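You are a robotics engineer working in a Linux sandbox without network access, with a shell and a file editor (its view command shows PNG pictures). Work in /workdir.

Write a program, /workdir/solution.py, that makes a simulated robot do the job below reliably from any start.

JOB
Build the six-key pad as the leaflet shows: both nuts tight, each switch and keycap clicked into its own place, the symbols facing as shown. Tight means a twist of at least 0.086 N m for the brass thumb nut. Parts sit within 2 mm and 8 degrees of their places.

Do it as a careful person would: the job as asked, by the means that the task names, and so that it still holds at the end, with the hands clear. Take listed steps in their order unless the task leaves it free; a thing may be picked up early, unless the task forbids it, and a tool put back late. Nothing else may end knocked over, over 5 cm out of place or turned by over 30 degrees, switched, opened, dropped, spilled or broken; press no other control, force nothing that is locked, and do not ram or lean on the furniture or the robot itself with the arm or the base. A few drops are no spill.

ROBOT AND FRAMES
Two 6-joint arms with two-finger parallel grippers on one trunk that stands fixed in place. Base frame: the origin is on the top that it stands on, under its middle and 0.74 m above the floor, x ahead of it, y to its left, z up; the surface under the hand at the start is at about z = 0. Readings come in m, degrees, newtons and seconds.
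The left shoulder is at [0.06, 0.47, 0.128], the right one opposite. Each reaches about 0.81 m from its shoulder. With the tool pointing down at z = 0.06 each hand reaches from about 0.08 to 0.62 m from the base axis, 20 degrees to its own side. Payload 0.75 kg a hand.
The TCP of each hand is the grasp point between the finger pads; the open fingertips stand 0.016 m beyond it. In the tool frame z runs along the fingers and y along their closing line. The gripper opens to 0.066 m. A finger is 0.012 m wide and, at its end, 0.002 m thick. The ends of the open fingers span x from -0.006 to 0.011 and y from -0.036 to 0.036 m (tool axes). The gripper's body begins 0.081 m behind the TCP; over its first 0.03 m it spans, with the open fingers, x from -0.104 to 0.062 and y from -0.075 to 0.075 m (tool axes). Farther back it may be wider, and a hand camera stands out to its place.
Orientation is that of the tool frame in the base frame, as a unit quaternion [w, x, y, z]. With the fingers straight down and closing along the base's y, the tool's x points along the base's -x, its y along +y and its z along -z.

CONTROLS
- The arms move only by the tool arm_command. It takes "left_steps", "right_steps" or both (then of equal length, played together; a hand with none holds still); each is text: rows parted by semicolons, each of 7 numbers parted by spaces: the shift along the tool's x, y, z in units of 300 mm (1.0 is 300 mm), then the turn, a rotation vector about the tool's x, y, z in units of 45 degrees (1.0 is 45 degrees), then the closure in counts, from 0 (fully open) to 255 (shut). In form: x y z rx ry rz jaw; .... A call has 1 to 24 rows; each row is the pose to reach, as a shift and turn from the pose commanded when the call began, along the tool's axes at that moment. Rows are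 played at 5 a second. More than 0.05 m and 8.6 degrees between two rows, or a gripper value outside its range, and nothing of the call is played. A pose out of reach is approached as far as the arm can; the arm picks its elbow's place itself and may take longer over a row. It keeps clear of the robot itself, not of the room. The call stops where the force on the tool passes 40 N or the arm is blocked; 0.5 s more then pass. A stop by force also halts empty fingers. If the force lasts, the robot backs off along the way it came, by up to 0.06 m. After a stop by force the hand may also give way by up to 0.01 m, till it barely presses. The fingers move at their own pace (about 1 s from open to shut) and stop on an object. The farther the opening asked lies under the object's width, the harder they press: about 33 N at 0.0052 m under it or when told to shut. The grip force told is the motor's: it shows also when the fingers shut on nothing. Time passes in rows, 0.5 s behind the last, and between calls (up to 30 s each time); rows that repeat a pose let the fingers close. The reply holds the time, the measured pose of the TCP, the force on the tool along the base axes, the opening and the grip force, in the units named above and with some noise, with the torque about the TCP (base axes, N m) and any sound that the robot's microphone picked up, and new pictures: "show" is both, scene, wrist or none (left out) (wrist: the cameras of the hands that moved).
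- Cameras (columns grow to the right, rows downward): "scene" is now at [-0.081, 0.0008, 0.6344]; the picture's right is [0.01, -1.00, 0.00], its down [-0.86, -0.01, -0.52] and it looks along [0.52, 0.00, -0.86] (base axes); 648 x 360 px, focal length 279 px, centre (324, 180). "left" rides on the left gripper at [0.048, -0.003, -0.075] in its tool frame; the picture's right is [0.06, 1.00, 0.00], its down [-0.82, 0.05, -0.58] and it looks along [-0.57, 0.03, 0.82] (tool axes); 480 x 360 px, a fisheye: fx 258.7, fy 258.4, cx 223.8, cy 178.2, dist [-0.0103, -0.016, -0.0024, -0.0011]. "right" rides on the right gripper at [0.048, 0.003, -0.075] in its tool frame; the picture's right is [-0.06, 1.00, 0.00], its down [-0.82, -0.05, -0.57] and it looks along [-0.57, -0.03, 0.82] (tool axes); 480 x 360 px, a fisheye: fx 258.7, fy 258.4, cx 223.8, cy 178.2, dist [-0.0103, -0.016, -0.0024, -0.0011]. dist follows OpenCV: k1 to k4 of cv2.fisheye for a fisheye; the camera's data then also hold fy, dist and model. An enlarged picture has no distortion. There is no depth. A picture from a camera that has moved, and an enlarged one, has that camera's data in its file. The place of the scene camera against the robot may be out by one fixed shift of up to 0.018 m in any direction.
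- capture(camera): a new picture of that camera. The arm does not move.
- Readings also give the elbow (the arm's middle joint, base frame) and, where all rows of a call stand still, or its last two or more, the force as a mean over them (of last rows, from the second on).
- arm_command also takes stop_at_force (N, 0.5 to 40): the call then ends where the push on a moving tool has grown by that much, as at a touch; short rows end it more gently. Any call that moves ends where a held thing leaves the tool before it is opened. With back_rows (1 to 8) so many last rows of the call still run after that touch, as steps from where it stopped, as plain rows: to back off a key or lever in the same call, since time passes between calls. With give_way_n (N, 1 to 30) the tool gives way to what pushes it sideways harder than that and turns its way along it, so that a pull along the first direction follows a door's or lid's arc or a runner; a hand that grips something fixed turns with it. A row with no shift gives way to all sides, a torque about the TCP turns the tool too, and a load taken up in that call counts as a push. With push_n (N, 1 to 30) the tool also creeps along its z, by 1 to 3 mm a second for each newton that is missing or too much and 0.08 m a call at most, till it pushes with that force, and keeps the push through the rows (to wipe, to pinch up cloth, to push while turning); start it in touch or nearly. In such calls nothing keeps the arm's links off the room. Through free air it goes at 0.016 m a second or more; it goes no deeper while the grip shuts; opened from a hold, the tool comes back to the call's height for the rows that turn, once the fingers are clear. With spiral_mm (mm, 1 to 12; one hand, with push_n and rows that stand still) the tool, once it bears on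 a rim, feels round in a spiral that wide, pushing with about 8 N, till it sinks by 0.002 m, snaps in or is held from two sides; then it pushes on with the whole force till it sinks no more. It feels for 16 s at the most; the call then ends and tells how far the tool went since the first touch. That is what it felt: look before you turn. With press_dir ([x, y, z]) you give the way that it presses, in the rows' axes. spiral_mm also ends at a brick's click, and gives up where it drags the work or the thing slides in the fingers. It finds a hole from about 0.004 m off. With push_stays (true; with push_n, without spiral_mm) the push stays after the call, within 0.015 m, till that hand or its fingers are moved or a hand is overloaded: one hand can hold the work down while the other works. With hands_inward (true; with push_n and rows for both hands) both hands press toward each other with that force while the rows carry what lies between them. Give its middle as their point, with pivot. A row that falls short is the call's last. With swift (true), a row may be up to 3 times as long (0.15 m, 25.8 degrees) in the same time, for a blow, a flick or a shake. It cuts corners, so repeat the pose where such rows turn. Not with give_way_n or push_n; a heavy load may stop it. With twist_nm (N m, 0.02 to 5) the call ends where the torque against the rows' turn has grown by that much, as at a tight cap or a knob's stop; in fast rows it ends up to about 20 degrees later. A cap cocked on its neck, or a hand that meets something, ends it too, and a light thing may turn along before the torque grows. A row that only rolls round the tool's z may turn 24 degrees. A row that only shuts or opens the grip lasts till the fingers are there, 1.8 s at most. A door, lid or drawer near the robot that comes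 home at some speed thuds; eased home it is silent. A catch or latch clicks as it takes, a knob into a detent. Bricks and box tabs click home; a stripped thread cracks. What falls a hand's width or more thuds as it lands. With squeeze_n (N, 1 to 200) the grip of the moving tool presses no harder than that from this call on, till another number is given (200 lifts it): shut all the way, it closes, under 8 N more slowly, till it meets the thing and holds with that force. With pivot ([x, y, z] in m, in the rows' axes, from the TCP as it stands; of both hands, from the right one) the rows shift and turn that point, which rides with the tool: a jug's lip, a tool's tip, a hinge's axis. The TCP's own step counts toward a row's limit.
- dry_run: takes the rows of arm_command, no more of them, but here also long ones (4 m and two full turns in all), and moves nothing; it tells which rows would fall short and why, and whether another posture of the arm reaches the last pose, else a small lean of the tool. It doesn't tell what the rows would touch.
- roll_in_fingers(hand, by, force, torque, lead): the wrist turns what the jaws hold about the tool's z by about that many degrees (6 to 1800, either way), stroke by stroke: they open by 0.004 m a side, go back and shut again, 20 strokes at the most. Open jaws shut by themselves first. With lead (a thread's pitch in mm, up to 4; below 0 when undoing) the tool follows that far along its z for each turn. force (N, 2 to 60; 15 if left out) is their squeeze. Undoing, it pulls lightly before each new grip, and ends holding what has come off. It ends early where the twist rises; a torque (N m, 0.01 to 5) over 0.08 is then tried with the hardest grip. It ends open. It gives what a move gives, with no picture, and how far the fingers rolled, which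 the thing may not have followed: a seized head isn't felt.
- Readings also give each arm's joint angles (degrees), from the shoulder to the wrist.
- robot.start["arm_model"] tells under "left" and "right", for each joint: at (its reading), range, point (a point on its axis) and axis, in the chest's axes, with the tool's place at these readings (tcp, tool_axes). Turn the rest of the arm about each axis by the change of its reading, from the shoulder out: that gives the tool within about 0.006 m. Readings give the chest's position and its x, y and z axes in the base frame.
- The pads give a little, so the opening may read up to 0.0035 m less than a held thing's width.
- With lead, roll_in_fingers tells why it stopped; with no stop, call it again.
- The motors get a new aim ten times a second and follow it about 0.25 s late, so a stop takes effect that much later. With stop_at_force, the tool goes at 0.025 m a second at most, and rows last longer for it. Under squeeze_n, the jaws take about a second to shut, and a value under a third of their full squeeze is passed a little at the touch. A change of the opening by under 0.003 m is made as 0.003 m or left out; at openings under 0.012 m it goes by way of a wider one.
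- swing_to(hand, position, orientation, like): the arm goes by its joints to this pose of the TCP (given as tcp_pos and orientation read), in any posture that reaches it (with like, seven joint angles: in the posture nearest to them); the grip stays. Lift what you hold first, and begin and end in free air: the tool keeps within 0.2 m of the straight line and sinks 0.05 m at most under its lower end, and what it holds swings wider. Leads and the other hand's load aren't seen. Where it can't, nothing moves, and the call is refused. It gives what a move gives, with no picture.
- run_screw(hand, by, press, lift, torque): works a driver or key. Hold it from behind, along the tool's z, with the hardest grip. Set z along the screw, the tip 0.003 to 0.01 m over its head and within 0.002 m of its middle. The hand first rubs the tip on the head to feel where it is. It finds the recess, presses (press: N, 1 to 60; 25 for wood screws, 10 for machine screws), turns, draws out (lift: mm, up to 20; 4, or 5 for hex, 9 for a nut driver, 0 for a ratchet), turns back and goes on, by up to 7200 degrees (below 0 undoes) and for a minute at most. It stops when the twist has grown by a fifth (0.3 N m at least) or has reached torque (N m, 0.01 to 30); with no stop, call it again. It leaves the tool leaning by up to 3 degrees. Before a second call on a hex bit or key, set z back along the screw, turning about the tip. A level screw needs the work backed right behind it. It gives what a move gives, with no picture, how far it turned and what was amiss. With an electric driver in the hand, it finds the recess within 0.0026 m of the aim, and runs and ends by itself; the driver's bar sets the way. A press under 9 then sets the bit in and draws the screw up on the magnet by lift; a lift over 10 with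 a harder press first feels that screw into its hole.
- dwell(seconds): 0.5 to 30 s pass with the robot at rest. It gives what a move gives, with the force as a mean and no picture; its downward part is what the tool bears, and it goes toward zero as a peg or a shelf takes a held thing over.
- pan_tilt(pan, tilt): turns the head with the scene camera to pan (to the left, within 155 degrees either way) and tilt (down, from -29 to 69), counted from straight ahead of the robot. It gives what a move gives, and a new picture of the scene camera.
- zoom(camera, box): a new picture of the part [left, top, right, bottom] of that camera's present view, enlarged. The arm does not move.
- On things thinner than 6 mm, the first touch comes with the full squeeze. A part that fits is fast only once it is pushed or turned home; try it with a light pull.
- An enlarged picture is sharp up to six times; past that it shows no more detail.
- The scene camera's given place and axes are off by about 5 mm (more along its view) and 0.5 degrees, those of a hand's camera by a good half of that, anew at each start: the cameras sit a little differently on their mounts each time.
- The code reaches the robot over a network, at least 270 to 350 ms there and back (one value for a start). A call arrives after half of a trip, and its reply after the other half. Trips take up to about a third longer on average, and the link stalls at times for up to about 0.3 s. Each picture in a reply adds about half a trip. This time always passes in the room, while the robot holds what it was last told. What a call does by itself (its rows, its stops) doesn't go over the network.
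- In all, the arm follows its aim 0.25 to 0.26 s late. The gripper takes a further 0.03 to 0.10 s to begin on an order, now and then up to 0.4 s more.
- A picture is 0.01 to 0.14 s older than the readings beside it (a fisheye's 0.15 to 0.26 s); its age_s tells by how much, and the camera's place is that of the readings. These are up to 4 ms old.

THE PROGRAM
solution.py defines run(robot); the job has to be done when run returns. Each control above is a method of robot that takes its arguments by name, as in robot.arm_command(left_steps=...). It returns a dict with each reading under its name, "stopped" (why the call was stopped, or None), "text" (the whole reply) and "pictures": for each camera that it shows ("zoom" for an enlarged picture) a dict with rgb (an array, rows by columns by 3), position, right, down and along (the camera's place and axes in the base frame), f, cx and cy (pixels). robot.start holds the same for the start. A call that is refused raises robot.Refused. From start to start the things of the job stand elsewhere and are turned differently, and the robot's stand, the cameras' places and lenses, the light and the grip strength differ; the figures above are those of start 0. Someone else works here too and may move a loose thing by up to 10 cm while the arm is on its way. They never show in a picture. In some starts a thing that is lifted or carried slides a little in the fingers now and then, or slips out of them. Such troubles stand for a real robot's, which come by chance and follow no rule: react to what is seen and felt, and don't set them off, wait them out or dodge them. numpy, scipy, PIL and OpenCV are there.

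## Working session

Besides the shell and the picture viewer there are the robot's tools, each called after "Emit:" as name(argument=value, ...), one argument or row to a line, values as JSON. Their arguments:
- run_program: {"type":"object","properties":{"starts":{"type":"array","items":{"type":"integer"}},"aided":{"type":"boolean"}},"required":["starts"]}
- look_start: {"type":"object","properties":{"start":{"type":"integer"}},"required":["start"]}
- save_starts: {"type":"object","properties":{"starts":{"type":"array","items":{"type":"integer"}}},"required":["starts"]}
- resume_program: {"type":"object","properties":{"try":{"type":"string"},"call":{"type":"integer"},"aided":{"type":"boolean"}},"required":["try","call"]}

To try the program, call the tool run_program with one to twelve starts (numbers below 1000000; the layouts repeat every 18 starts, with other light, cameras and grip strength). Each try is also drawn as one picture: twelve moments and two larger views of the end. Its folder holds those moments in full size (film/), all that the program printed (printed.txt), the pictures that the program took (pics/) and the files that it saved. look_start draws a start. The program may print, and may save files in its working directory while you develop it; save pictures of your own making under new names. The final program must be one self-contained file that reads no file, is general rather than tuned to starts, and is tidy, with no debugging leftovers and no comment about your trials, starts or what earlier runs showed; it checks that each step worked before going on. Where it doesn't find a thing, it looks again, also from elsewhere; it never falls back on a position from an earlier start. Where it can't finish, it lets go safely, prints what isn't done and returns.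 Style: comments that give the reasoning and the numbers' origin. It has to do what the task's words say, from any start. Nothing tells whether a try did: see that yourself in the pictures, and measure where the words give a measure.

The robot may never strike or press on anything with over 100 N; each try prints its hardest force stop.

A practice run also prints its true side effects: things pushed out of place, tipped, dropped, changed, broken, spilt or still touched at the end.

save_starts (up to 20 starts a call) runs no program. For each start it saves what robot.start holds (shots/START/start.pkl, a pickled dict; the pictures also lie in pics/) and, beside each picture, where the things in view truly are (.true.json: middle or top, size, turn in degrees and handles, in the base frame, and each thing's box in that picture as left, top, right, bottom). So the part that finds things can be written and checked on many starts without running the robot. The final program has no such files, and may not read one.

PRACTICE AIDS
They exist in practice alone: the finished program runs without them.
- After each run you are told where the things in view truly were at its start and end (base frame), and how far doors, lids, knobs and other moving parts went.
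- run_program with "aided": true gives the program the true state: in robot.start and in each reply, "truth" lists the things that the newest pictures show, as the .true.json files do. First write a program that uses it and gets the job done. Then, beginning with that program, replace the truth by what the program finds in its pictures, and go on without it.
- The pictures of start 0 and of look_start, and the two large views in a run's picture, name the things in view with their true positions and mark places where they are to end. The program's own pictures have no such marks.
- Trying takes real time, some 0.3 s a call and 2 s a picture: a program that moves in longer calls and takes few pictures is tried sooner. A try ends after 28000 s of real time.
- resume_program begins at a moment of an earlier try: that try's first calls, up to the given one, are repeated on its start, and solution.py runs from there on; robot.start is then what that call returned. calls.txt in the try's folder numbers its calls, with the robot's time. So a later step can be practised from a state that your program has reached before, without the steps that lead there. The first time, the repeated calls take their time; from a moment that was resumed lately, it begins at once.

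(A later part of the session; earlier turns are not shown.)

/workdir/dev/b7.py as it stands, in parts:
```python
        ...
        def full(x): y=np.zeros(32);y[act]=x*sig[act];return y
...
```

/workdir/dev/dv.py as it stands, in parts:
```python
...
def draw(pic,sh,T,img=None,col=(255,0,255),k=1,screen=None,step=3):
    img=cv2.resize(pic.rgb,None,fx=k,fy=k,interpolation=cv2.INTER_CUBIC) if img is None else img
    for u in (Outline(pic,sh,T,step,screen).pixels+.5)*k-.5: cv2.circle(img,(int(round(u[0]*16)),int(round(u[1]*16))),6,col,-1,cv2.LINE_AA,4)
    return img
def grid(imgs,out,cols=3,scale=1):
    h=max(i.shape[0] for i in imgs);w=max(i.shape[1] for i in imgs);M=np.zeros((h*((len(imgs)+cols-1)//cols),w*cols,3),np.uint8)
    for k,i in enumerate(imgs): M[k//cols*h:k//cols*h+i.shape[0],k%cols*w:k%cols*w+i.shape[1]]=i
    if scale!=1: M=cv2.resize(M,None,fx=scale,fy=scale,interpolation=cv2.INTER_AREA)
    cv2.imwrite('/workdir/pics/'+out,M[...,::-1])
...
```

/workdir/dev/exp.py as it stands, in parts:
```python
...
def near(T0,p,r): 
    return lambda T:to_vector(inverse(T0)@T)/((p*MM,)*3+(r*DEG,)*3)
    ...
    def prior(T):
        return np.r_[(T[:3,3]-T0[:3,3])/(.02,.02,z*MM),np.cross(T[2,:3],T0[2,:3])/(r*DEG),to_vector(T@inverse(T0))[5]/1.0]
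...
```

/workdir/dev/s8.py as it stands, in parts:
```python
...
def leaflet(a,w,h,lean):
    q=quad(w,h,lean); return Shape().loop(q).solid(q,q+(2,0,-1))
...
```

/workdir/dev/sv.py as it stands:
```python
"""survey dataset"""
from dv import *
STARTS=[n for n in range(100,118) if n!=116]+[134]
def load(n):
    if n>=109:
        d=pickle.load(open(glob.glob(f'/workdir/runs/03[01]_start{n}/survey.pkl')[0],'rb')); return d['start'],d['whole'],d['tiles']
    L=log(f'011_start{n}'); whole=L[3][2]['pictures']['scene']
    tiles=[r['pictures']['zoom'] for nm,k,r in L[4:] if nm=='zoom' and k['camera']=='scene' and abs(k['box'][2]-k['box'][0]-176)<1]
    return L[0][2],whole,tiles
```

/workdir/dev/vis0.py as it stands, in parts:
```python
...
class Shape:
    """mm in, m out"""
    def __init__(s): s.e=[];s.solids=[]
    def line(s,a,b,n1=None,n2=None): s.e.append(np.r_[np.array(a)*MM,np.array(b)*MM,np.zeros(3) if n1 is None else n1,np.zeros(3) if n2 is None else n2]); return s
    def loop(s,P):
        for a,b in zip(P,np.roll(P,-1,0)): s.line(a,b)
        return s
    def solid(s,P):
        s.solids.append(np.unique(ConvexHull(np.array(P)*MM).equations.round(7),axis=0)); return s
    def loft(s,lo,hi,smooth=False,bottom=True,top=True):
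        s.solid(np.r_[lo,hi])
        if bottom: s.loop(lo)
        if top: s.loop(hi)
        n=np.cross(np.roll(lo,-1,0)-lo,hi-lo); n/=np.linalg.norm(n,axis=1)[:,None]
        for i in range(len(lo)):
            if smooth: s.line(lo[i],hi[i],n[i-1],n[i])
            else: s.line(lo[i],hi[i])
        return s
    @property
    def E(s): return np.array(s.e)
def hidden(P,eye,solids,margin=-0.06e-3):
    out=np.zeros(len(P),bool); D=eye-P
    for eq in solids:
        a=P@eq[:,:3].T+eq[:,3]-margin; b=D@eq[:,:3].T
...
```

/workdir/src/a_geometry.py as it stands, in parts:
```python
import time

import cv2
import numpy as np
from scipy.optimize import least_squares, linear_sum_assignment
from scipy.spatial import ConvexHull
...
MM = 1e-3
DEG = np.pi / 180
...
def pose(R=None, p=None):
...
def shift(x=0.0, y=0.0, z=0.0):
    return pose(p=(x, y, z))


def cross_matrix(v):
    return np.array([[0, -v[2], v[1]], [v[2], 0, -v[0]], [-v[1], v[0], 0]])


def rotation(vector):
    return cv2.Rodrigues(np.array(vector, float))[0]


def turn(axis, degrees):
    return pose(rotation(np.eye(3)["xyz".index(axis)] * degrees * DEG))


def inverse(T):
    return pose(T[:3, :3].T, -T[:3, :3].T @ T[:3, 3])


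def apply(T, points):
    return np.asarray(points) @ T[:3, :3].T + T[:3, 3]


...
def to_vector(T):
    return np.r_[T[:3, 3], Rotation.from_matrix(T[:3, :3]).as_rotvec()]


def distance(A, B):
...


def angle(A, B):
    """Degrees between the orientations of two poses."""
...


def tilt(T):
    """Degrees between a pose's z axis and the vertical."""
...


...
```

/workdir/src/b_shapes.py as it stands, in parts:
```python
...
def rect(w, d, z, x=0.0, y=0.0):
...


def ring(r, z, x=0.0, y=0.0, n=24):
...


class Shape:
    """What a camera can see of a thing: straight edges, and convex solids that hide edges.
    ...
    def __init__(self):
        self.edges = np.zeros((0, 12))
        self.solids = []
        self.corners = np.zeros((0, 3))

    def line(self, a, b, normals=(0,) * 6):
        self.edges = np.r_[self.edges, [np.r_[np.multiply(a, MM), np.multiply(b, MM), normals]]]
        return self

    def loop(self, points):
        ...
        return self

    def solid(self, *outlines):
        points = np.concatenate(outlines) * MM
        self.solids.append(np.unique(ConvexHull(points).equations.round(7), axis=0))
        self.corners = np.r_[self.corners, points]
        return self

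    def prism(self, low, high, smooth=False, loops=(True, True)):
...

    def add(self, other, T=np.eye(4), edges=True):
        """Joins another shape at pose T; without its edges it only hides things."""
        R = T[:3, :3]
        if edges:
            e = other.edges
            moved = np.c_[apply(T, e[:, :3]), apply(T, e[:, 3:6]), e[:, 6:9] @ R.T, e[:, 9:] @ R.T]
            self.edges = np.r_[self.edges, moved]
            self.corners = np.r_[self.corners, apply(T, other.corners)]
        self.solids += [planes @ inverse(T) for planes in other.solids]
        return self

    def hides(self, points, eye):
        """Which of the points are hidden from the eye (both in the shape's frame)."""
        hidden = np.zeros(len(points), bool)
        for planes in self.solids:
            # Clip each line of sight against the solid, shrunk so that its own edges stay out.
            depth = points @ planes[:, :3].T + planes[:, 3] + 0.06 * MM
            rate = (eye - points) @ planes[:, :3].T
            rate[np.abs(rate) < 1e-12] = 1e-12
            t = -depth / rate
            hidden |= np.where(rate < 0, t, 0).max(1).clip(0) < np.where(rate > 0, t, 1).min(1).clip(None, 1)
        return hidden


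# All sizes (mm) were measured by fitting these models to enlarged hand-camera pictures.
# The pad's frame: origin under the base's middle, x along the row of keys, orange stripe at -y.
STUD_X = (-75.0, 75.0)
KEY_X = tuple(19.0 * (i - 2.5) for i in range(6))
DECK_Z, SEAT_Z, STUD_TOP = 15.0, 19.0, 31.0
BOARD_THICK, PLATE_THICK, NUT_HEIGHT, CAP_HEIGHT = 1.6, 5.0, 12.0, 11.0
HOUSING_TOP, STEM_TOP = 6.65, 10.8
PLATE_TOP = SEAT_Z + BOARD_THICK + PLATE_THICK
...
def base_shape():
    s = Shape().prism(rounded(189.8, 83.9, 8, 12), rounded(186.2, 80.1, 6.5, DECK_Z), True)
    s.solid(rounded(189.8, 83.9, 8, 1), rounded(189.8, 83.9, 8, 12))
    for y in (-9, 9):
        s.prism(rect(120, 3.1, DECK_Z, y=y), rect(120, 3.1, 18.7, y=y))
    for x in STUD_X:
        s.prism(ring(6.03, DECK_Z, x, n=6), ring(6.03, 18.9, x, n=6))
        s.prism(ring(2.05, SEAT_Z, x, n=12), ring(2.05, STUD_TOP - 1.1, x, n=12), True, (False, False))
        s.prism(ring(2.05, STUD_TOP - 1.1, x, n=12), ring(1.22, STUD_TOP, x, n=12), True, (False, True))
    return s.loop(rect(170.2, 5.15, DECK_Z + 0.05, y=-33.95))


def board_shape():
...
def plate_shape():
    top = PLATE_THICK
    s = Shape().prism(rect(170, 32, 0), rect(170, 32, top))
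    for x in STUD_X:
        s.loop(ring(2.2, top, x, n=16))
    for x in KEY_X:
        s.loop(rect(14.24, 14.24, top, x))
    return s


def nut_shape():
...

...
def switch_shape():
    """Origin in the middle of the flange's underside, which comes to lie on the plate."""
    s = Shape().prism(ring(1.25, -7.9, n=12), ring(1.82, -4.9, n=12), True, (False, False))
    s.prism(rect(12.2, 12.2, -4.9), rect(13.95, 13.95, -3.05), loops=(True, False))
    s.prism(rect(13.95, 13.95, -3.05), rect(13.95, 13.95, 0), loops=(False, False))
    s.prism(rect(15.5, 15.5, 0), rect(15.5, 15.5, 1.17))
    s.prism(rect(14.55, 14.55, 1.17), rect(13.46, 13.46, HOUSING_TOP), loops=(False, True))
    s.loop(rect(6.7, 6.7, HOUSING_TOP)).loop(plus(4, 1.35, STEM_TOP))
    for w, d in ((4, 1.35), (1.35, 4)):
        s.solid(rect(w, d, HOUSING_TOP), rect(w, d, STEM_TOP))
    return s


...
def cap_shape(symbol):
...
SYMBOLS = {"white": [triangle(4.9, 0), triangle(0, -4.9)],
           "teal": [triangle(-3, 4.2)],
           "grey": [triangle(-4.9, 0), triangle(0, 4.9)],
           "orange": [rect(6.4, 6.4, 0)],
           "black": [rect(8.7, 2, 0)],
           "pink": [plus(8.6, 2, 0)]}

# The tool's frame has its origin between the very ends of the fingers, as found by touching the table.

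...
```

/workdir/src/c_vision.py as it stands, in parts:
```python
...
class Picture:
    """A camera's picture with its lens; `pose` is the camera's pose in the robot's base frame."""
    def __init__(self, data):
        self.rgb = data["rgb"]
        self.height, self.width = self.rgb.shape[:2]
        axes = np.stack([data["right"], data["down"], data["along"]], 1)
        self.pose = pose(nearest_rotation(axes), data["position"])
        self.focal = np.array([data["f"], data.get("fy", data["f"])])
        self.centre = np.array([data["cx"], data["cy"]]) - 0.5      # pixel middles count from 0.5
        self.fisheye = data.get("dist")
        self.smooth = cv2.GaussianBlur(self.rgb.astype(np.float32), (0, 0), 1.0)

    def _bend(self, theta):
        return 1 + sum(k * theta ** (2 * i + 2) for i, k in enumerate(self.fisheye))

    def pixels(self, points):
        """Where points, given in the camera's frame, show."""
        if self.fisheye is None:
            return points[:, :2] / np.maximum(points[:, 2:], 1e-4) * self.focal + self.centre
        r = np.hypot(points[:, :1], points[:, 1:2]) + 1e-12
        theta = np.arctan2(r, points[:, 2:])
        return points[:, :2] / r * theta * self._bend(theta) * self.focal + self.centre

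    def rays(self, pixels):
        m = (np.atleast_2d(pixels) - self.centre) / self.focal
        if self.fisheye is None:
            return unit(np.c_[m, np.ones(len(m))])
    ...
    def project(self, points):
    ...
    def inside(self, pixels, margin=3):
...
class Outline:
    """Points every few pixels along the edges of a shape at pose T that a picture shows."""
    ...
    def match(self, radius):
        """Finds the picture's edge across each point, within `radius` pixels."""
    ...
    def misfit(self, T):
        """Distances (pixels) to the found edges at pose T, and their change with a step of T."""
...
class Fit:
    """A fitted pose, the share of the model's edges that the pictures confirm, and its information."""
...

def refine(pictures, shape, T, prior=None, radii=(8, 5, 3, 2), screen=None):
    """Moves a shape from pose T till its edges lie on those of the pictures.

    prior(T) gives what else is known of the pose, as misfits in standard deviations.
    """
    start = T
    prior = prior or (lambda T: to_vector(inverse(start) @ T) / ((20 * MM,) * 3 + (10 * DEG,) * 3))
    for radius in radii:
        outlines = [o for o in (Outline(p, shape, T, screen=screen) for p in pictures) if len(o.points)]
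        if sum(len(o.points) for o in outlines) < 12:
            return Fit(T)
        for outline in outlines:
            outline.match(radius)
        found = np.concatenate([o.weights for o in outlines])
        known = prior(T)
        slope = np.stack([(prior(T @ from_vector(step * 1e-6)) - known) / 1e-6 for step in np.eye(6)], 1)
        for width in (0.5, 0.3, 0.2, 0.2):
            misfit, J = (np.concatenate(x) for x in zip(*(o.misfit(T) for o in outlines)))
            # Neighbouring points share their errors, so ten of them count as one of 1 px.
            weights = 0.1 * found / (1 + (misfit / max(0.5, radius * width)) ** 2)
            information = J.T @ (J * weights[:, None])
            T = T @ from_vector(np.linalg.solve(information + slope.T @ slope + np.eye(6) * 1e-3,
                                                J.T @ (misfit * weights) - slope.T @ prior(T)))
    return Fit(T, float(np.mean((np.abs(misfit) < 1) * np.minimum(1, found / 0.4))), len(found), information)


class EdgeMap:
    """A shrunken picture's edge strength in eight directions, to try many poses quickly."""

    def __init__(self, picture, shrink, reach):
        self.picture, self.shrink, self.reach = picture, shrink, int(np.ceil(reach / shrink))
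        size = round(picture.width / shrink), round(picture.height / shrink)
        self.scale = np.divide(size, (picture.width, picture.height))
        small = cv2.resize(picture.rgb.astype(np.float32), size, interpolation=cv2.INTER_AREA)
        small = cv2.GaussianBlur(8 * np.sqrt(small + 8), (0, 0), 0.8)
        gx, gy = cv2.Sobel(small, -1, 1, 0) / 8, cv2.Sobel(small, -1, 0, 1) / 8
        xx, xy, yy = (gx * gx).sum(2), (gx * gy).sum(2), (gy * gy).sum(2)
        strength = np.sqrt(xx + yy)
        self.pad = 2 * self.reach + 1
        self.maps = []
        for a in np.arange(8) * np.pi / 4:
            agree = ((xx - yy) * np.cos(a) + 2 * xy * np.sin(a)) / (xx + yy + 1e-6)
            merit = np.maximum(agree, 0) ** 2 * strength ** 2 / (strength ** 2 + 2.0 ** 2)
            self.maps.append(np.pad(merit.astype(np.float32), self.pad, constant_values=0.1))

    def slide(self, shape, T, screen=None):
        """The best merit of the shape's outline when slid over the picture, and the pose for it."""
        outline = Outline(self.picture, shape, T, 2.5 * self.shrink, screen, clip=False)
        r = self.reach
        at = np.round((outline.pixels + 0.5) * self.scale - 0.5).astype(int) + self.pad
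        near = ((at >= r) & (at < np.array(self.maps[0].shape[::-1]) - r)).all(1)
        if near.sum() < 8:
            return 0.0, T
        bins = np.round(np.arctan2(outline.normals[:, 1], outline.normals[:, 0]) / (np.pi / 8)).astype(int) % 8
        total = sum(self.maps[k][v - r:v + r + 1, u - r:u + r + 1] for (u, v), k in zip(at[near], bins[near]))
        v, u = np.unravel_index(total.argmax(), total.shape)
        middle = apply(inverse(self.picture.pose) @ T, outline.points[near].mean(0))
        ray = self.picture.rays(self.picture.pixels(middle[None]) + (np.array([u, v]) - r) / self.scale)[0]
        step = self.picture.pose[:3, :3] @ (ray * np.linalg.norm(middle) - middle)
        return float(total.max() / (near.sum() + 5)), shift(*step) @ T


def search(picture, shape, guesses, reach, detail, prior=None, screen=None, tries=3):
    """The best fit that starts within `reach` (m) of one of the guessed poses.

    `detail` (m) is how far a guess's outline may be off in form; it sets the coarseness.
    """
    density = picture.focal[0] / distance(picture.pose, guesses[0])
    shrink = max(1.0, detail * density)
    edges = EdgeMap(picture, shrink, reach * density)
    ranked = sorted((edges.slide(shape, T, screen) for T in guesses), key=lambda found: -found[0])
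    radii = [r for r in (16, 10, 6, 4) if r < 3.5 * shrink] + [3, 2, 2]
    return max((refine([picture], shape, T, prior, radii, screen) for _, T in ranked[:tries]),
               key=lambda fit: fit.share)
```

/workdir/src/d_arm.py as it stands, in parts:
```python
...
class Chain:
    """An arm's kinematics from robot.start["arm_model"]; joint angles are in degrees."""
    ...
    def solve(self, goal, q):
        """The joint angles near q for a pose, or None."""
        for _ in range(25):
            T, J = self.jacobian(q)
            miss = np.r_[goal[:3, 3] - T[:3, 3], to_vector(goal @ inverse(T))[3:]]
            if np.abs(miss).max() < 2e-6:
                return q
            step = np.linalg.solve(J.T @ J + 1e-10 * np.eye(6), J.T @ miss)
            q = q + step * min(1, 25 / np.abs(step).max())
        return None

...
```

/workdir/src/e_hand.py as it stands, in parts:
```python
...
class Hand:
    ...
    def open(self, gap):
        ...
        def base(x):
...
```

View /workdir/pics/s9.png

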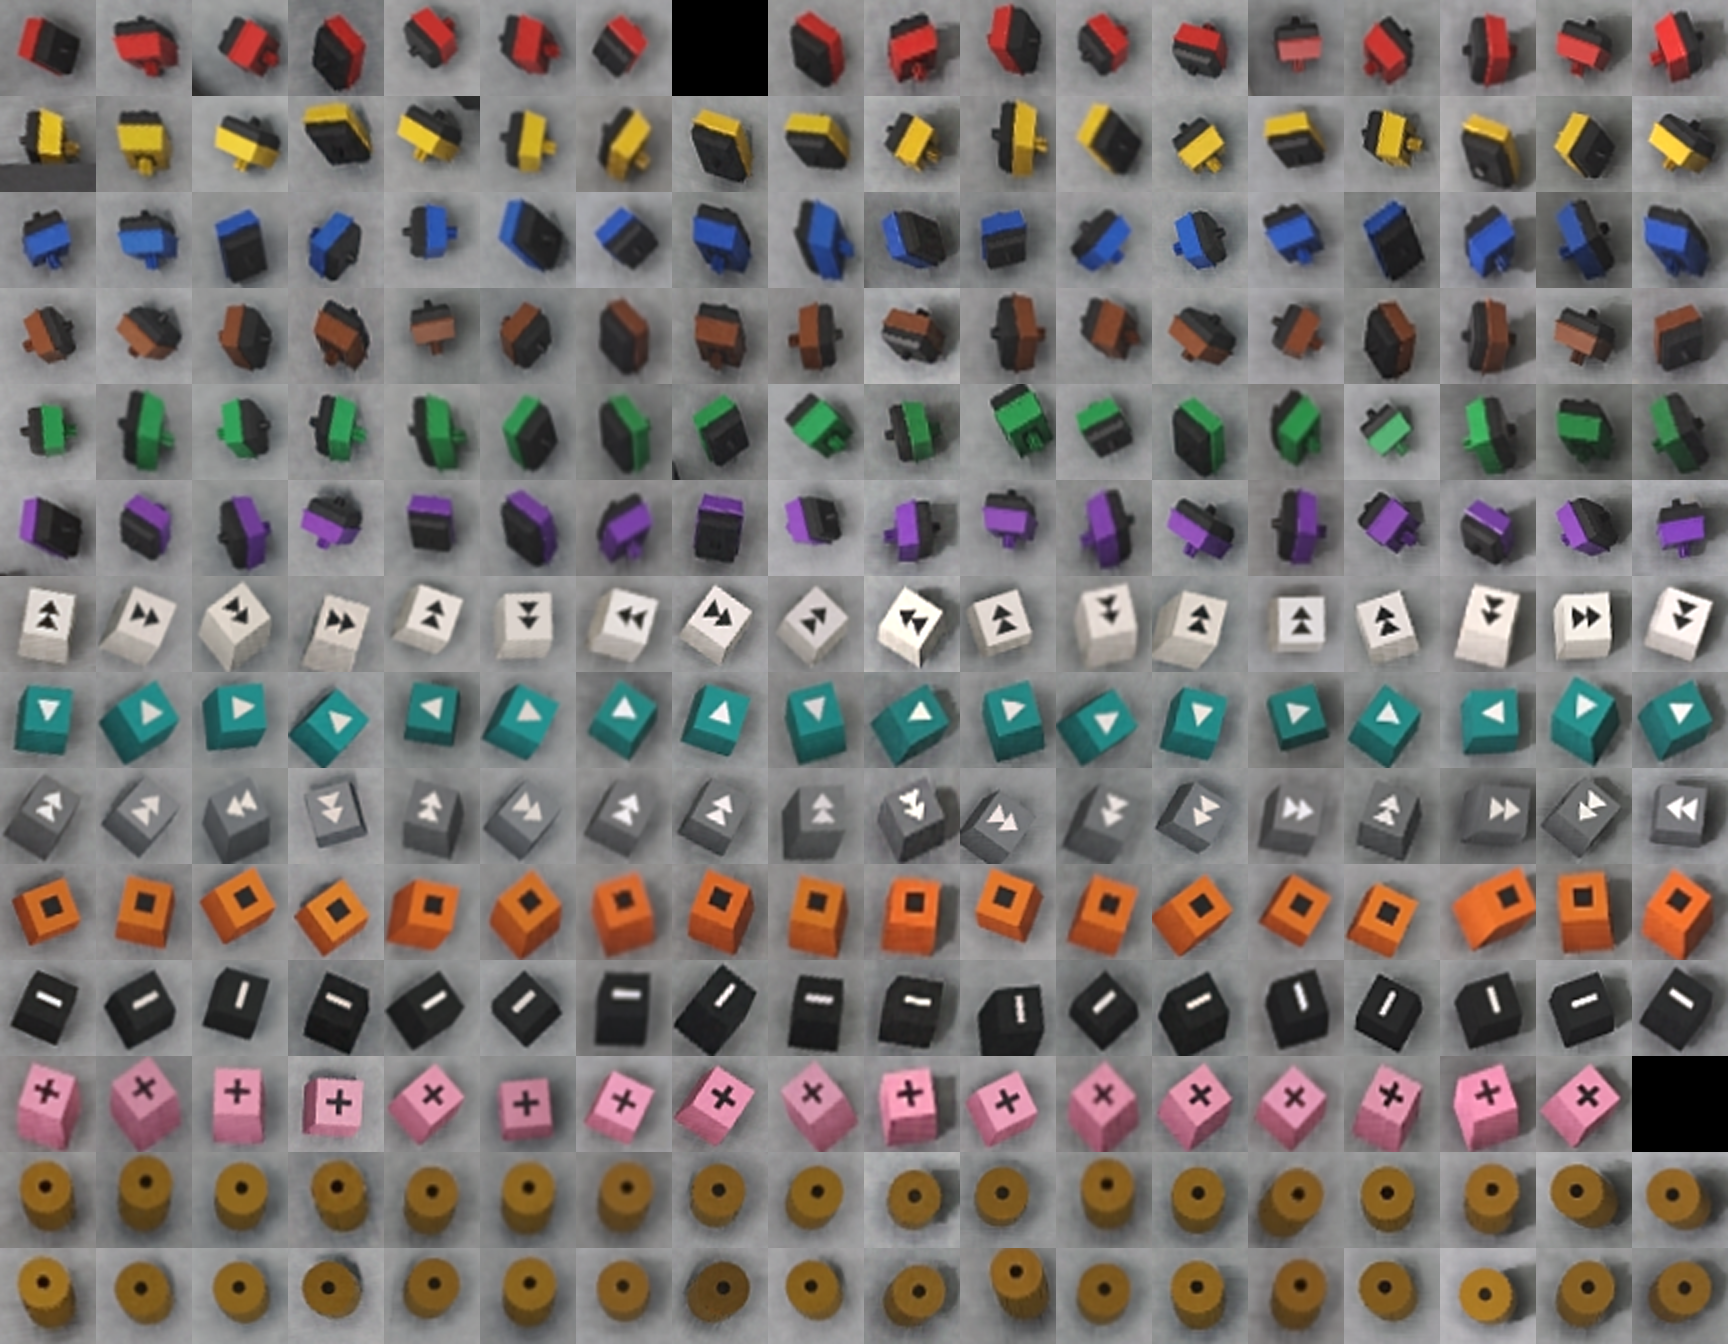

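```bash
cd /workdir; cp -r src dev/src_old; rm src/f_survey.py; python3 - <<'E'
import re
p='src/c_vision.py'; s=open(p).read()
s=s.replace('''        self.smooth = cv2.GaussianBlur(self.rgb.astype(np.float32), (0, 0), 1.0)
''','''        self.smooth = cv2.GaussianBlur(self.rgb.astype(np.float32), (0, 0), 1.0)

    def around(self, point, radius):
        """The part of this picture that lies within `radius` (m) of a point."""
        middle, half = self.project(point)[0], radius / self.grain(point)
        (u0, v0), (u1, v1) = np.clip([middle - half, middle + half], 0, (self.width, self.height)).astype(int)
        part = copy.copy(self)
        part.rgb, part.smooth = self.rgb[v0:v1, u0:u1], self.smooth[v0:v1, u0:u1]
        part.height, part.width, part.centre = v1 - v0, u1 - u0, self.centre - (u0, v0)
        return part

    def grain(self, point):
        """Metres to a pixel at a point."""
        seen = apply(inverse(self.pose), point)
        return (seen[2] if self.fisheye is None else np.linalg.norm(seen)) / self.focal[0]
''')
a=s.index('def refine('); b=s.index('    for radius in radii:')
s=s[:a]+'''def near(metres, degrees):
    """A prior: the pose is about as guessed. Priors give misfits in standard deviations."""
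    return lambda guess, T: to_vector(inverse(guess) @ T) / ((metres,) * 3 + (degrees * DEG,) * 3)


def resting(metres, degrees):
    """A prior: height and tilt are about as guessed, place and turn on the table are free."""
    return lambda guess, T: np.r_[(T[:3, 3] - guess[:3, 3]) / (0.3, 0.3, metres),
                                  np.cross(T[2, :3], guess[2, :3]) / (degrees * DEG)]


def refine(picture, shape, T, prior, radii=(5, 3, 2, 2), screen=None):
    """Moves a shape from pose T till its edges lie on the picture's; prior(T) holds it back."""
'''+s[b:]
s=s.replace('''        outlines = [o for o in (Outline(p, shape, T, screen=screen) for p in pictures) if len(o.points)]
        if sum(len(o.points) for o in outlines) < 12:
            return Fit(T)
        for outline in outlines:
            outline.match(radius)
        found = np.concatenate([o.weights for o in outlines])
        known = prior(T)
''','''        outline = Outline(picture, shape, T, step, screen)
        if len(outline.points) < 12:
            return Fit(T)
        outline.match(radius)
        found, known = outline.weights, prior(T)
''')
s=s.replace('''    """Moves a shape from pose T till its edges lie on the picture's; prior(T) holds it back."""
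''','''    """Moves a shape from pose T till its edges lie on the picture's; prior(T) holds it back."""
    step = np.clip(shape.radius / picture.grain(T[:3, 3]) / 8, 2, 5)
''')
s=s.replace("misfit, J = (np.concatenate(x) for x in zip(*(o.misfit(T) for o in outlines)))","misfit, J = outline.misfit(T)")
s=s.replace("np.eye(6) * 1e-3,","np.eye(6),")
s=s.replace("(ray * np.linalg.norm(middle) - middle)","(ray * middle[2] / ray[2] - middle)")
a=s.index('def search(')
s=s[:a]+'''def search(picture, shape, guesses, reach, detail, prior, screen=None, tries=3):
    """The best fit that starts within `reach` (m) of one of the guessed poses.

    `detail` (m) is how far a guess's outline may be off in form; it sets the coarseness.
    """
    grain = picture.grain(guesses[0][:3, 3])
    shrink = max(1.0, detail / grain)
    edges = EdgeMap(picture, shrink, reach / grain)
    ranked = sorted(((*edges.slide(shape, guess, screen), guess) for guess in guesses), key=lambda found: -found[0])
    radii = [r for r in (16, 10, 6, 4) if r < 3.5 * shrink] + [3, 2, 2]
    return max((refine(picture, shape, T, partial(prior, guess), radii, screen) for _, T, guess in ranked[:tries]),
               key=lambda fit: fit.share)


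def search_closely(picture, shape, guesses, reach, detail, prior, screen=None, tries=3):
    """A search, and a finer one around its result: close parallel edges easily catch a fit."""
    fit = search(picture, shape, guesses, reach, detail, prior, screen, tries)
    guess = min(guesses, key=lambda T: angle(T, fit.pose))
    grain = picture.grain(fit.pose[:3, 3])
    step = 4 * grain / shape.radius         # moves the outline by about four pixels
    sight = fit.pose[:3, 3] - picture.pose[:3, 3]
    nearby = [fit.pose] + [shift(*sight * s) @ fit.pose for s in (-step, step)]
    nearby += [fit.pose @ pose(rotation(axis * s)) for axis in np.eye(3) for s in (-step, step)]
    finer = search(picture, shape, nearby, 16 * grain, 2.5 * grain, lambda _, T: prior(guess, T), screen)
    return max(fit, finer, key=lambda found: found.share)
'''
open(p,'w').write(s)
p='src/a_geometry.py'; s=open(p).read()
s=s.replace('import time\n','import copy\nfrom functools import partial\n').replace('least_squares, linear','linear')
s=s.replace('''def cross_matrix(v):
    return np.array([[0, -v[2], v[1]], [v[2], 0, -v[0]], [-v[1], v[0], 0]])


''','')
s=s.replace('''def inverse(T):''','''def swivel(T, degrees):
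    """A pose turned about the vertical through its own origin."""
    return pose(turn("z", degrees)[:3, :3] @ T[:3, :3], T[:3, 3])


def inverse(T):''')
open(p,'w').write(s)
p='src/b_shapes.py'; s=open(p).read()
s=s.replace('''    def line(self, a, b,''','''    @property
    def radius(self):
        return np.linalg.norm(self.edges[:, :3], axis=1).max()

    def line(self, a, b,''')
s=s.replace('''    def add(self, other,''','''    def box(self, w, d, bottom, top, x=0.0, y=0.0, loops=(True, True)):
        return self.prism(rect(w, d, bottom, x, y), rect(w, d, top, x, y), loops=loops)

    def add(self, other,''')
s=s.replace('''        return hidden

''','''        return hidden

    def clearance(self, points):
        """How far each point stays outside the solids, at least; negative inside one."""
        return np.min([(points @ planes[:, :3].T + planes[:, 3]).max(1) for planes in self.solids], axis=0)

''')
s=s.replace("s.prism(rect(120, 3.1, DECK_Z, y=y), rect(120, 3.1, 18.7, y=y))","s.box(120, 3.1, DECK_Z, 18.7, y=y)")
s=s.replace("Shape().prism(rect(170, 32, 0), rect(170, 32, top))","Shape().box(170, 32, 0, top)")
s=s.replace("s.prism(rect(13.95, 13.95, -3.05), rect(13.95, 13.95, 0), loops=(False, False))\n    s.prism(rect(15.5, 15.5, 0), rect(15.5, 15.5, 1.17))","s.box(13.95, 13.95, -3.05, 0, loops=(False, False)).box(15.5, 15.5, 0, 1.17)")
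s=s.replace('''# The tool's frame has''','''def tray_shape():
    s = Shape().box(134, 84, 0, 12)
    for x in (-46, 0, 46):
        s.loop(rect(14.4, 14.4, 12, x, -24)).loop(rect(14.4, 14.4, 12, x, 24))
    return s


def stand_shape():
    s = Shape().box(129, 50, 0, 3, loops=(False, True))
    for x in (-57.5, 57.5):
        s.box(7.7, 49.5, 3, 14, x, loops=(False, True))
    return s


def leaflet_shape():
    """An A3 card that leans back by 30 degrees; origin in the middle of its foot, x to its back."""
    face = np.array([(0, 211, 0), (0, -211, 0), (151, -211, 261.5), (151, 211, 261.5)])
    return Shape().loop(face).solid(face, face[:2] + (200, 0, 0))


# The tool's frame has''')
open(p,'w').write(s)
E
git init -q 2>/dev/null; mv src/e_hand.py dev/hand_old.py
cat > src/e_things.py <<'E'
from d_arm import *


# ---------------------------------------------------------------- the things of the job

class Trouble(Exception):
    """A step did not work out; the text says what was seen or felt."""


class Thing:
    """Something on the table. `pose` is where it was last seen, and None while it is missing."""

    rests = (0.0,)      # the tilts at which it can lie on a table, the likeliest first

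    def __init__(self, name, shape, seat=None, turns=1):
        self.name, self.shape, self.seat, self.turns = name, shape, seat, turns
        self.pose, self.mounted = None, False

    def lying(self, x, y, yaw, tilted=0.0, level=0.0):
        T = shift(x, y) @ turn("z", yaw) @ turn("y", tilted)
        return shift(z=level - apply(T, self.shape.corners)[:, 2].min()) @ T


class Board(Thing):
    pass


class Piece(Thing):
    """A nut, switch or keycap. `paint` holds points of its faces that bear its colour."""

    def __init__(self, name, shape, seat, turns, colour):
        super().__init__(name, shape, seat, turns)
        self.colour = np.array(colour, float)

    def guesses(self, point, level, rests, step):
        """Poses with the middle over a point, every `step` degrees."""
        poses = []
        for tilted in rests:
            for yaw in np.arange(0, 360 if tilted % 180 else self.repeat, step):
                T = self.lying(0, 0, yaw, tilted, level)
                poses.append(shift(*(point - apply(T, self.middle))[:2]) @ T)
        return poses


class Nut(Piece):
    rests, repeat, middle = (0.0, 90.0), 1, (0, 0, 7.5 * MM)
    blank = nut_shape()
    paint = np.r_[ring(6, NUT_HEIGHT, n=12), ring(8.9, 8, n=12)] * MM


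class Switch(Piece):
    rests, repeat, middle = (101.0, 32.0, 138.0), 90, (0, 0, 1.0 * MM)
    blank = switch_shape()
    paint = np.array([apply(turn("z", a), (7.02, y, 3.9)) for a in range(0, 360, 90) for y in range(-4, 5, 2)]) * MM


class Cap(Piece):
    rests, repeat, middle = (0.0, 96.5, 180.0), 90, (0, 0, 5.5 * MM)
    blank = cap_shape([])
    paint = np.r_[rect(12, 12, CAP_HEIGHT), ring(6.5, CAP_HEIGHT, n=4), ring(8.38, 5.5, n=4)] * MM


# Keys from left to right, as in the leaflet, with their colours where the table's grey is 100.
SWITCHES = {"red": (130, 30, 25), "yellow": (140, 115, 20), "blue": (25, 50, 120),
            "brown": (85, 45, 30), "green": (30, 100, 45), "purple": (85, 35, 110)}
CAPS = {"white": (145, 140, 135), "teal": (25, 90, 90), "grey": (75, 76, 78),
        "orange": (145, 70, 20), "black": (22, 22, 22), "pink": (150, 100, 120)}
BRASS = (100, 72, 22)


def kit():
    """The parts in the order of the leaflet's steps, each with its seat in the pad's frame."""
    top = PLATE_TOP * MM
    parts = [Board("circuit board", board_shape(), shift(z=SEAT_Z * MM)),
             Board("switch plate", plate_shape(), shift(z=top - PLATE_THICK * MM), 2)]
    parts += [Nut(side + " thumb nut", Nut.blank, shift(x * MM, 0, top), 24, BRASS)
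              for side, x in zip(("left", "right"), STUD_X)]
    parts += [Switch(name + " switch", Switch.blank, shift(x * MM, 0, top), 4, colour)
              for (name, colour), x in zip(SWITCHES.items(), KEY_X)]
    parts += [Cap(name + " keycap", cap_shape(SYMBOLS[name]), shift(x * MM, 0, top + HOUSING_TOP * MM),
                  {"orange": 4, "black": 2, "pink": 4}.get(name, 1), colour)
              for (name, colour), x in zip(CAPS.items(), KEY_X)]
    return parts


def robot_shape(start):
    """The robot's parts that stand on the table: both arms' feet and the camera's mast."""
    head = np.array(start["pictures"]["scene"]["position"]) / MM - (15, 0, 40)
    s = Shape().solid(ring(52, 0, n=12), ring(52, 50, n=12)).solid(ring(42, 50, n=12), ring(42, 92, n=12))
    s.solid(ring(21, 92, n=12), ring(24, head[2], *head[:2], n=12))
    for side in ("left", "right"):
        x, y, _ = Chain(start, side).points[0] / MM
        s.solid(*(np.r_[rect(204, 90, z, x, y), rect(90, 204, z, x, y)] for z in (0, 20)))
        s.solid(ring(68, 20, x, y, 12), ring(68, 85, x, y, 12)).solid(rect(140, 110, 0, x - 150, y), rect(140, 110, 70, x - 150, y))
    return s


class Room:
    """All that is known of the table and the things on it."""

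    def __init__(self, start):
        self.robot = Thing("robot", robot_shape(start))
        self.robot.pose = np.eye(4)
        self.leaflet, self.tray = Thing("leaflet", leaflet_shape()), Thing("tray", tray_shape(), turns=2)
        self.stands = [Thing("stand", stand_shape(), turns=2) for _ in range(2)]
        self.base, self.parts = Thing("base", base_shape()), kit()

    def things(self, *but):
        for part in self.parts:
            if part.mounted and self.base.pose is not None:
                part.pose = self.base.pose @ part.seat
        everything = [self.robot, self.leaflet, self.tray, *self.stands, self.base, *self.parts]
        return [thing for thing in everything if thing.pose is not None and thing not in but]

    def pad(self):
        """The base with what has been mounted on it, as one shape."""
        shape = Shape().add(self.base.shape)
        for part in self.parts:
            if part.mounted:
                shape.add(part.shape, part.seat)
        return shape

    def screen(self, point, radius, *but):
        """What may hide something within `radius` of a point."""
        screen = Shape()
        for thing in self.things(*but):
            if thing.shape.clearance(apply(inverse(thing.pose), [point]))[0] < radius + 0.04:
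                screen.add(thing.shape, thing.pose, edges=False)
        return screen

    def clearance(self, points, *but, limit=0.03):
        """How far each point stays from all things but the given ones, up to `limit`."""
        gaps = np.full(len(points), limit)
        for thing in self.things(*but):
            local = apply(inverse(thing.pose), points)
            corners = thing.shape.corners
            close = ((local > corners.min(0) - limit) & (local < corners.max(0) + limit)).all(1)
            if close.any():
                gaps[close] = np.minimum(gaps[close], thing.shape.clearance(local[close]))
        return gaps
E
cat > src/f_survey.py <<'E'
from e_things import *


# ---------------------------------------------------------------- finding things on the table

TABLE = (-0.08, 0.64), (-0.52, 0.52)    # the part of the table that the arms can reach (x, y)


def top_view(whole, tiles=(), grain=0.7 * MM):
    """Redraws pictures taken from one place as if that camera had looked straight down."""
    eye = whole.pose[:3, 3]
    xs, ys = (np.arange(high - grain / 2, low, -grain) for low, high in TABLE)
    ground = np.stack(np.broadcast_arrays(xs[:, None], ys, 0.0), -1).reshape(-1, 3)
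    rgb = np.zeros((len(xs), len(ys), 3), np.float32)
    for picture in (whole, *tiles):
        pixels = picture.project(ground).astype(np.float32)
        seen = picture.inside(pixels, 2).reshape(rgb.shape[:2])
        layer = cv2.remap(picture.rgb, pixels.reshape(*seen.shape, 2), None, cv2.INTER_LINEAR,
                          borderMode=cv2.BORDER_REPLICATE)
        if picture is whole:
            rgb[:] = first = layer
        elif seen.any():
            # Each enlarged picture has an exposure of its own.
            rgb[seen] = layer[seen] * (first[seen].mean(0) / (layer[seen].mean(0) + 1e-3))
    return Picture(dict(rgb=rgb.clip(0, 255).astype(np.uint8), position=eye, right=(0, -1, 0), down=(-1, 0, 0),
                        along=(0, 0, -1), f=eye[2] / grain, cx=(TABLE[1][1] - eye[1]) / grain,
                        cy=(TABLE[0][1] - eye[0]) / grain))


def cover(view, things):
    """Which pixels show one of the things."""
    mask = np.zeros(view.rgb.shape[:2], np.uint8)
    for thing in things:
        for corners in thing.shape.hulls:
            points = apply(thing.pose, corners)
            points[:, 2] = points[:, 2].clip(None, view.pose[2, 3] - 0.03)
            cv2.fillConvexPoly(mask, cv2.convexHull(view.project(points).round().astype(np.int32)), 1)
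    return mask


def find_large(view, shape, turns, taken=(), level=0.0, leans=(np.eye(4),), give=(6 * MM, 0.7), screen=None):
    """The best fit of a large shape anywhere in a top view but on the things already `taken`."""
    middle = shift(*np.mean(TABLE, axis=1), level)
    # A turn of 4 degrees moves the ends of these things by no more than 3 mm either way.
    edges = EdgeMap(view, 3 * MM / view.grain(middle[:3, 3]), 0.42 / view.grain(middle[:3, 3]), cover(view, taken))
    found = sorted((edges.slide(shape, middle @ turn("z", yaw)) for yaw in range(0, 360 // turns, 4)),
                   key=lambda found: -found[0])
    places = []
    for _, T in found:
        if len(places) < 4 and all(distance(T, other) > 0.01 or angle(T, other) > 10 for other in places):
            places.append(T)
    fits = []
    for T in places:
        guesses = [swivel(T, yaw) @ lean for yaw in (-4, -2, 0, 2, 4) for lean in leans]
        fits.append(search(view.around(T[:3, 3], shape.radius + 0.04), shape, guesses, 0.02, 1.2 * MM,
                           resting(*give), screen, tries=2))
    return max(fits, key=lambda fit: fit.share)
E
python3 - <<'E'
p='/workdir/src/b_shapes.py'; s=open(p).read()
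s=s.replace('''        self.solids = []
        self.corners = np.zeros((0, 3))
''','''        self.solids, self.hulls = [], []      # each solid's planes, and its corners
        self.corners = np.zeros((0, 3))
''').replace('''        self.corners = np.r_[self.corners, points]
''','''        self.hulls.append(points)
        self.corners = np.r_[self.corners, points]
''')
open(p,'w').write(s)
p='/workdir/src/c_vision.py'; s=open(p).read()
s=s.replace("def __init__(self, picture, shrink, reach):","def __init__(self, picture, shrink, reach, blind=None):")
s=s.replace('''        strength = np.sqrt(xx + yy)
''','''        strength = np.sqrt(xx + yy)
        if blind is not None:
            strength *= 1 - cv2.resize(blind, size, interpolation=cv2.INTER_NEAREST)
''')
open(p,'w').write(s)
E
cat > dev/s10.py <<'E'
from sv import *
from f_survey import *
import time
V={n:Picture(d) for n,d in pickle.load(open('tops.pkl','rb')).items()}; ims=[]
LEANS=[turn('x',a)@turn('y',b) for a in(-30,-15,0,15,30) for b in(-6,0,6)]
for n,v in V.items():
    room=Room(load(n)[0]); t0=time.time(); out=[]; im=v.rgb.copy()
    g=[shift(.48,0)@turn('z',a) for a in range(-30,31,2)]
    f=search(v,room.leaflet.shape,g,.2,3*MM,resting(6*MM,.5)); room.leaflet.pose=f.pose; out.append(f.share)
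    for th,kw in ((room.base,{}),(room.tray,{}),(room.parts[0],dict(level=.012,leans=LEANS,give=(10*MM,15))),(room.parts[1],dict(level=.008,leans=LEANS,give=(10*MM,15))),(room.stands[0],{}),(room.stands[1],{})):
        scr=Shape()
        if th in room.stands: [scr.add(p.shape,p.pose,False) for p in room.parts[:2]]
        f=find_large(v,th.shape,th.turns,room.things(),screen=scr,**kw); th.pose=f.pose; out.append(f.share)
    for th in room.things(room.robot): draw(v,th.shape,th.pose,im,step=4)
    im[cover(v,[room.robot])>0,2]=160
    print(n,np.array(out),round(time.time()-t0,1),[(round(p.pose[2,3]*1e3,1),round(tilt(p.pose))) for p in room.parts[:2]],round(room.base.pose[2,3]*1e3,1)); ims.append(im)
grid(ims,'s10.png',4,.33)
E
cd dev; python3 s10.py
```

```text
100 [0.95 0.85 0.99 0.84 0.89 0.92 0.39] 4.4 [(np.float64(9.3), 1), (np.float64(2.9), 4)] -8.3
101 [0.85 0.83 0.99 0.88 0.92 0.95 0.75] 4.5 [(np.float64(14.6), 7), (np.float64(6.3), 1)] 6.0
102 [0.96 0.87 0.99 0.83 0.96 0.67 0.43] 4.0 [(np.float64(8.5), 1), (np.float64(9.9), 0)] -3.6
103 [0.52 0.93 1.   0.86 0.94 0.45 0.55] 4.0 [(np.float64(12.9), 1), (np.float64(9.6), 0)] 0.1
104 [0.78 0.62 0.99 0.85 0.9  0.7  0.83] 3.8 [(np.float64(8.0), 2), (np.float64(2.8), 5)] 1.5
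105 [0.98 0.82 0.99 0.84 0.95 0.76 0.61] 4.4 [(np.float64(13.2), 0), (np.float64(10.8), 1)] 0.9
106 [0.74 0.76 0.99 0.84 0.97 0.88 0.6 ] 4.2 [(np.float64(8.3), 1), (np.float64(4.9), 2)] -4.8
107 [0.95 0.82 1.   0.85 0.96 0.7  0.49] 3.7 [(np.float64(14.4), 0), (np.float64(12.1), 2)] 3.8
108 [0.96 0.76 0.99 0.83 0.99 0.74 0.42] 3.9 [(np.float64(10.2), 1), (np.float64(8.5), 0)] -2.0
109 [0.92 0.8  0.99 0.85 0.96 0.71 0.39] 3.8 [(np.float64(11.8), 0), (np.float64(9.8), 1)] -1.6
110 [0.88 0.82 0.99 0.87 0.98 0.95 0.82] 4.1 [(np.float64(12.7), 7), (np.float64(5.9), 1)] -0.4
111 [0.84 0.81 0.99 0.91 0.93 0.86 0.8 ] 4.5 [(np.float64(5.7), 3), (np.float64(11.9), 2)] 1.6
112 [0.91 0.87 0.99 0.83 0.96 0.92 0.54] 4.1 [(np.float64(12.6), 0), (np.float64(4.3), 2)] -1.0
113 [0.9  0.76 0.99 0.9  0.97 0.93 0.78] 4.0 [(np.float64(9.1), 8), (np.float64(5.5), 30)] -2.5
114 [0.68 0.85 0.35 0.84 0.5  0.37 0.32] 4.1 [(np.float64(11.6), 0), (np.float64(8.1), 31)] -1.3
115 [0.9  0.7  0.99 0.87 0.86 0.72 0.71] 4.3 [(np.float64(12.8), 1), (np.float64(7.5), 0)] 3.8
117 [0.87 0.79 0.99 0.49 0.53 0.58 0.48] 4.0 [(np.float64(14.4), 3), (np.float64(1.6), 33)] 2.7
134 [0.89 0.68 0.99 0.84 0.88 0.68 0.51] 4.2 [(np.float64(16.6), 2), (np.float64(8.0), 1)] 7.0
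```

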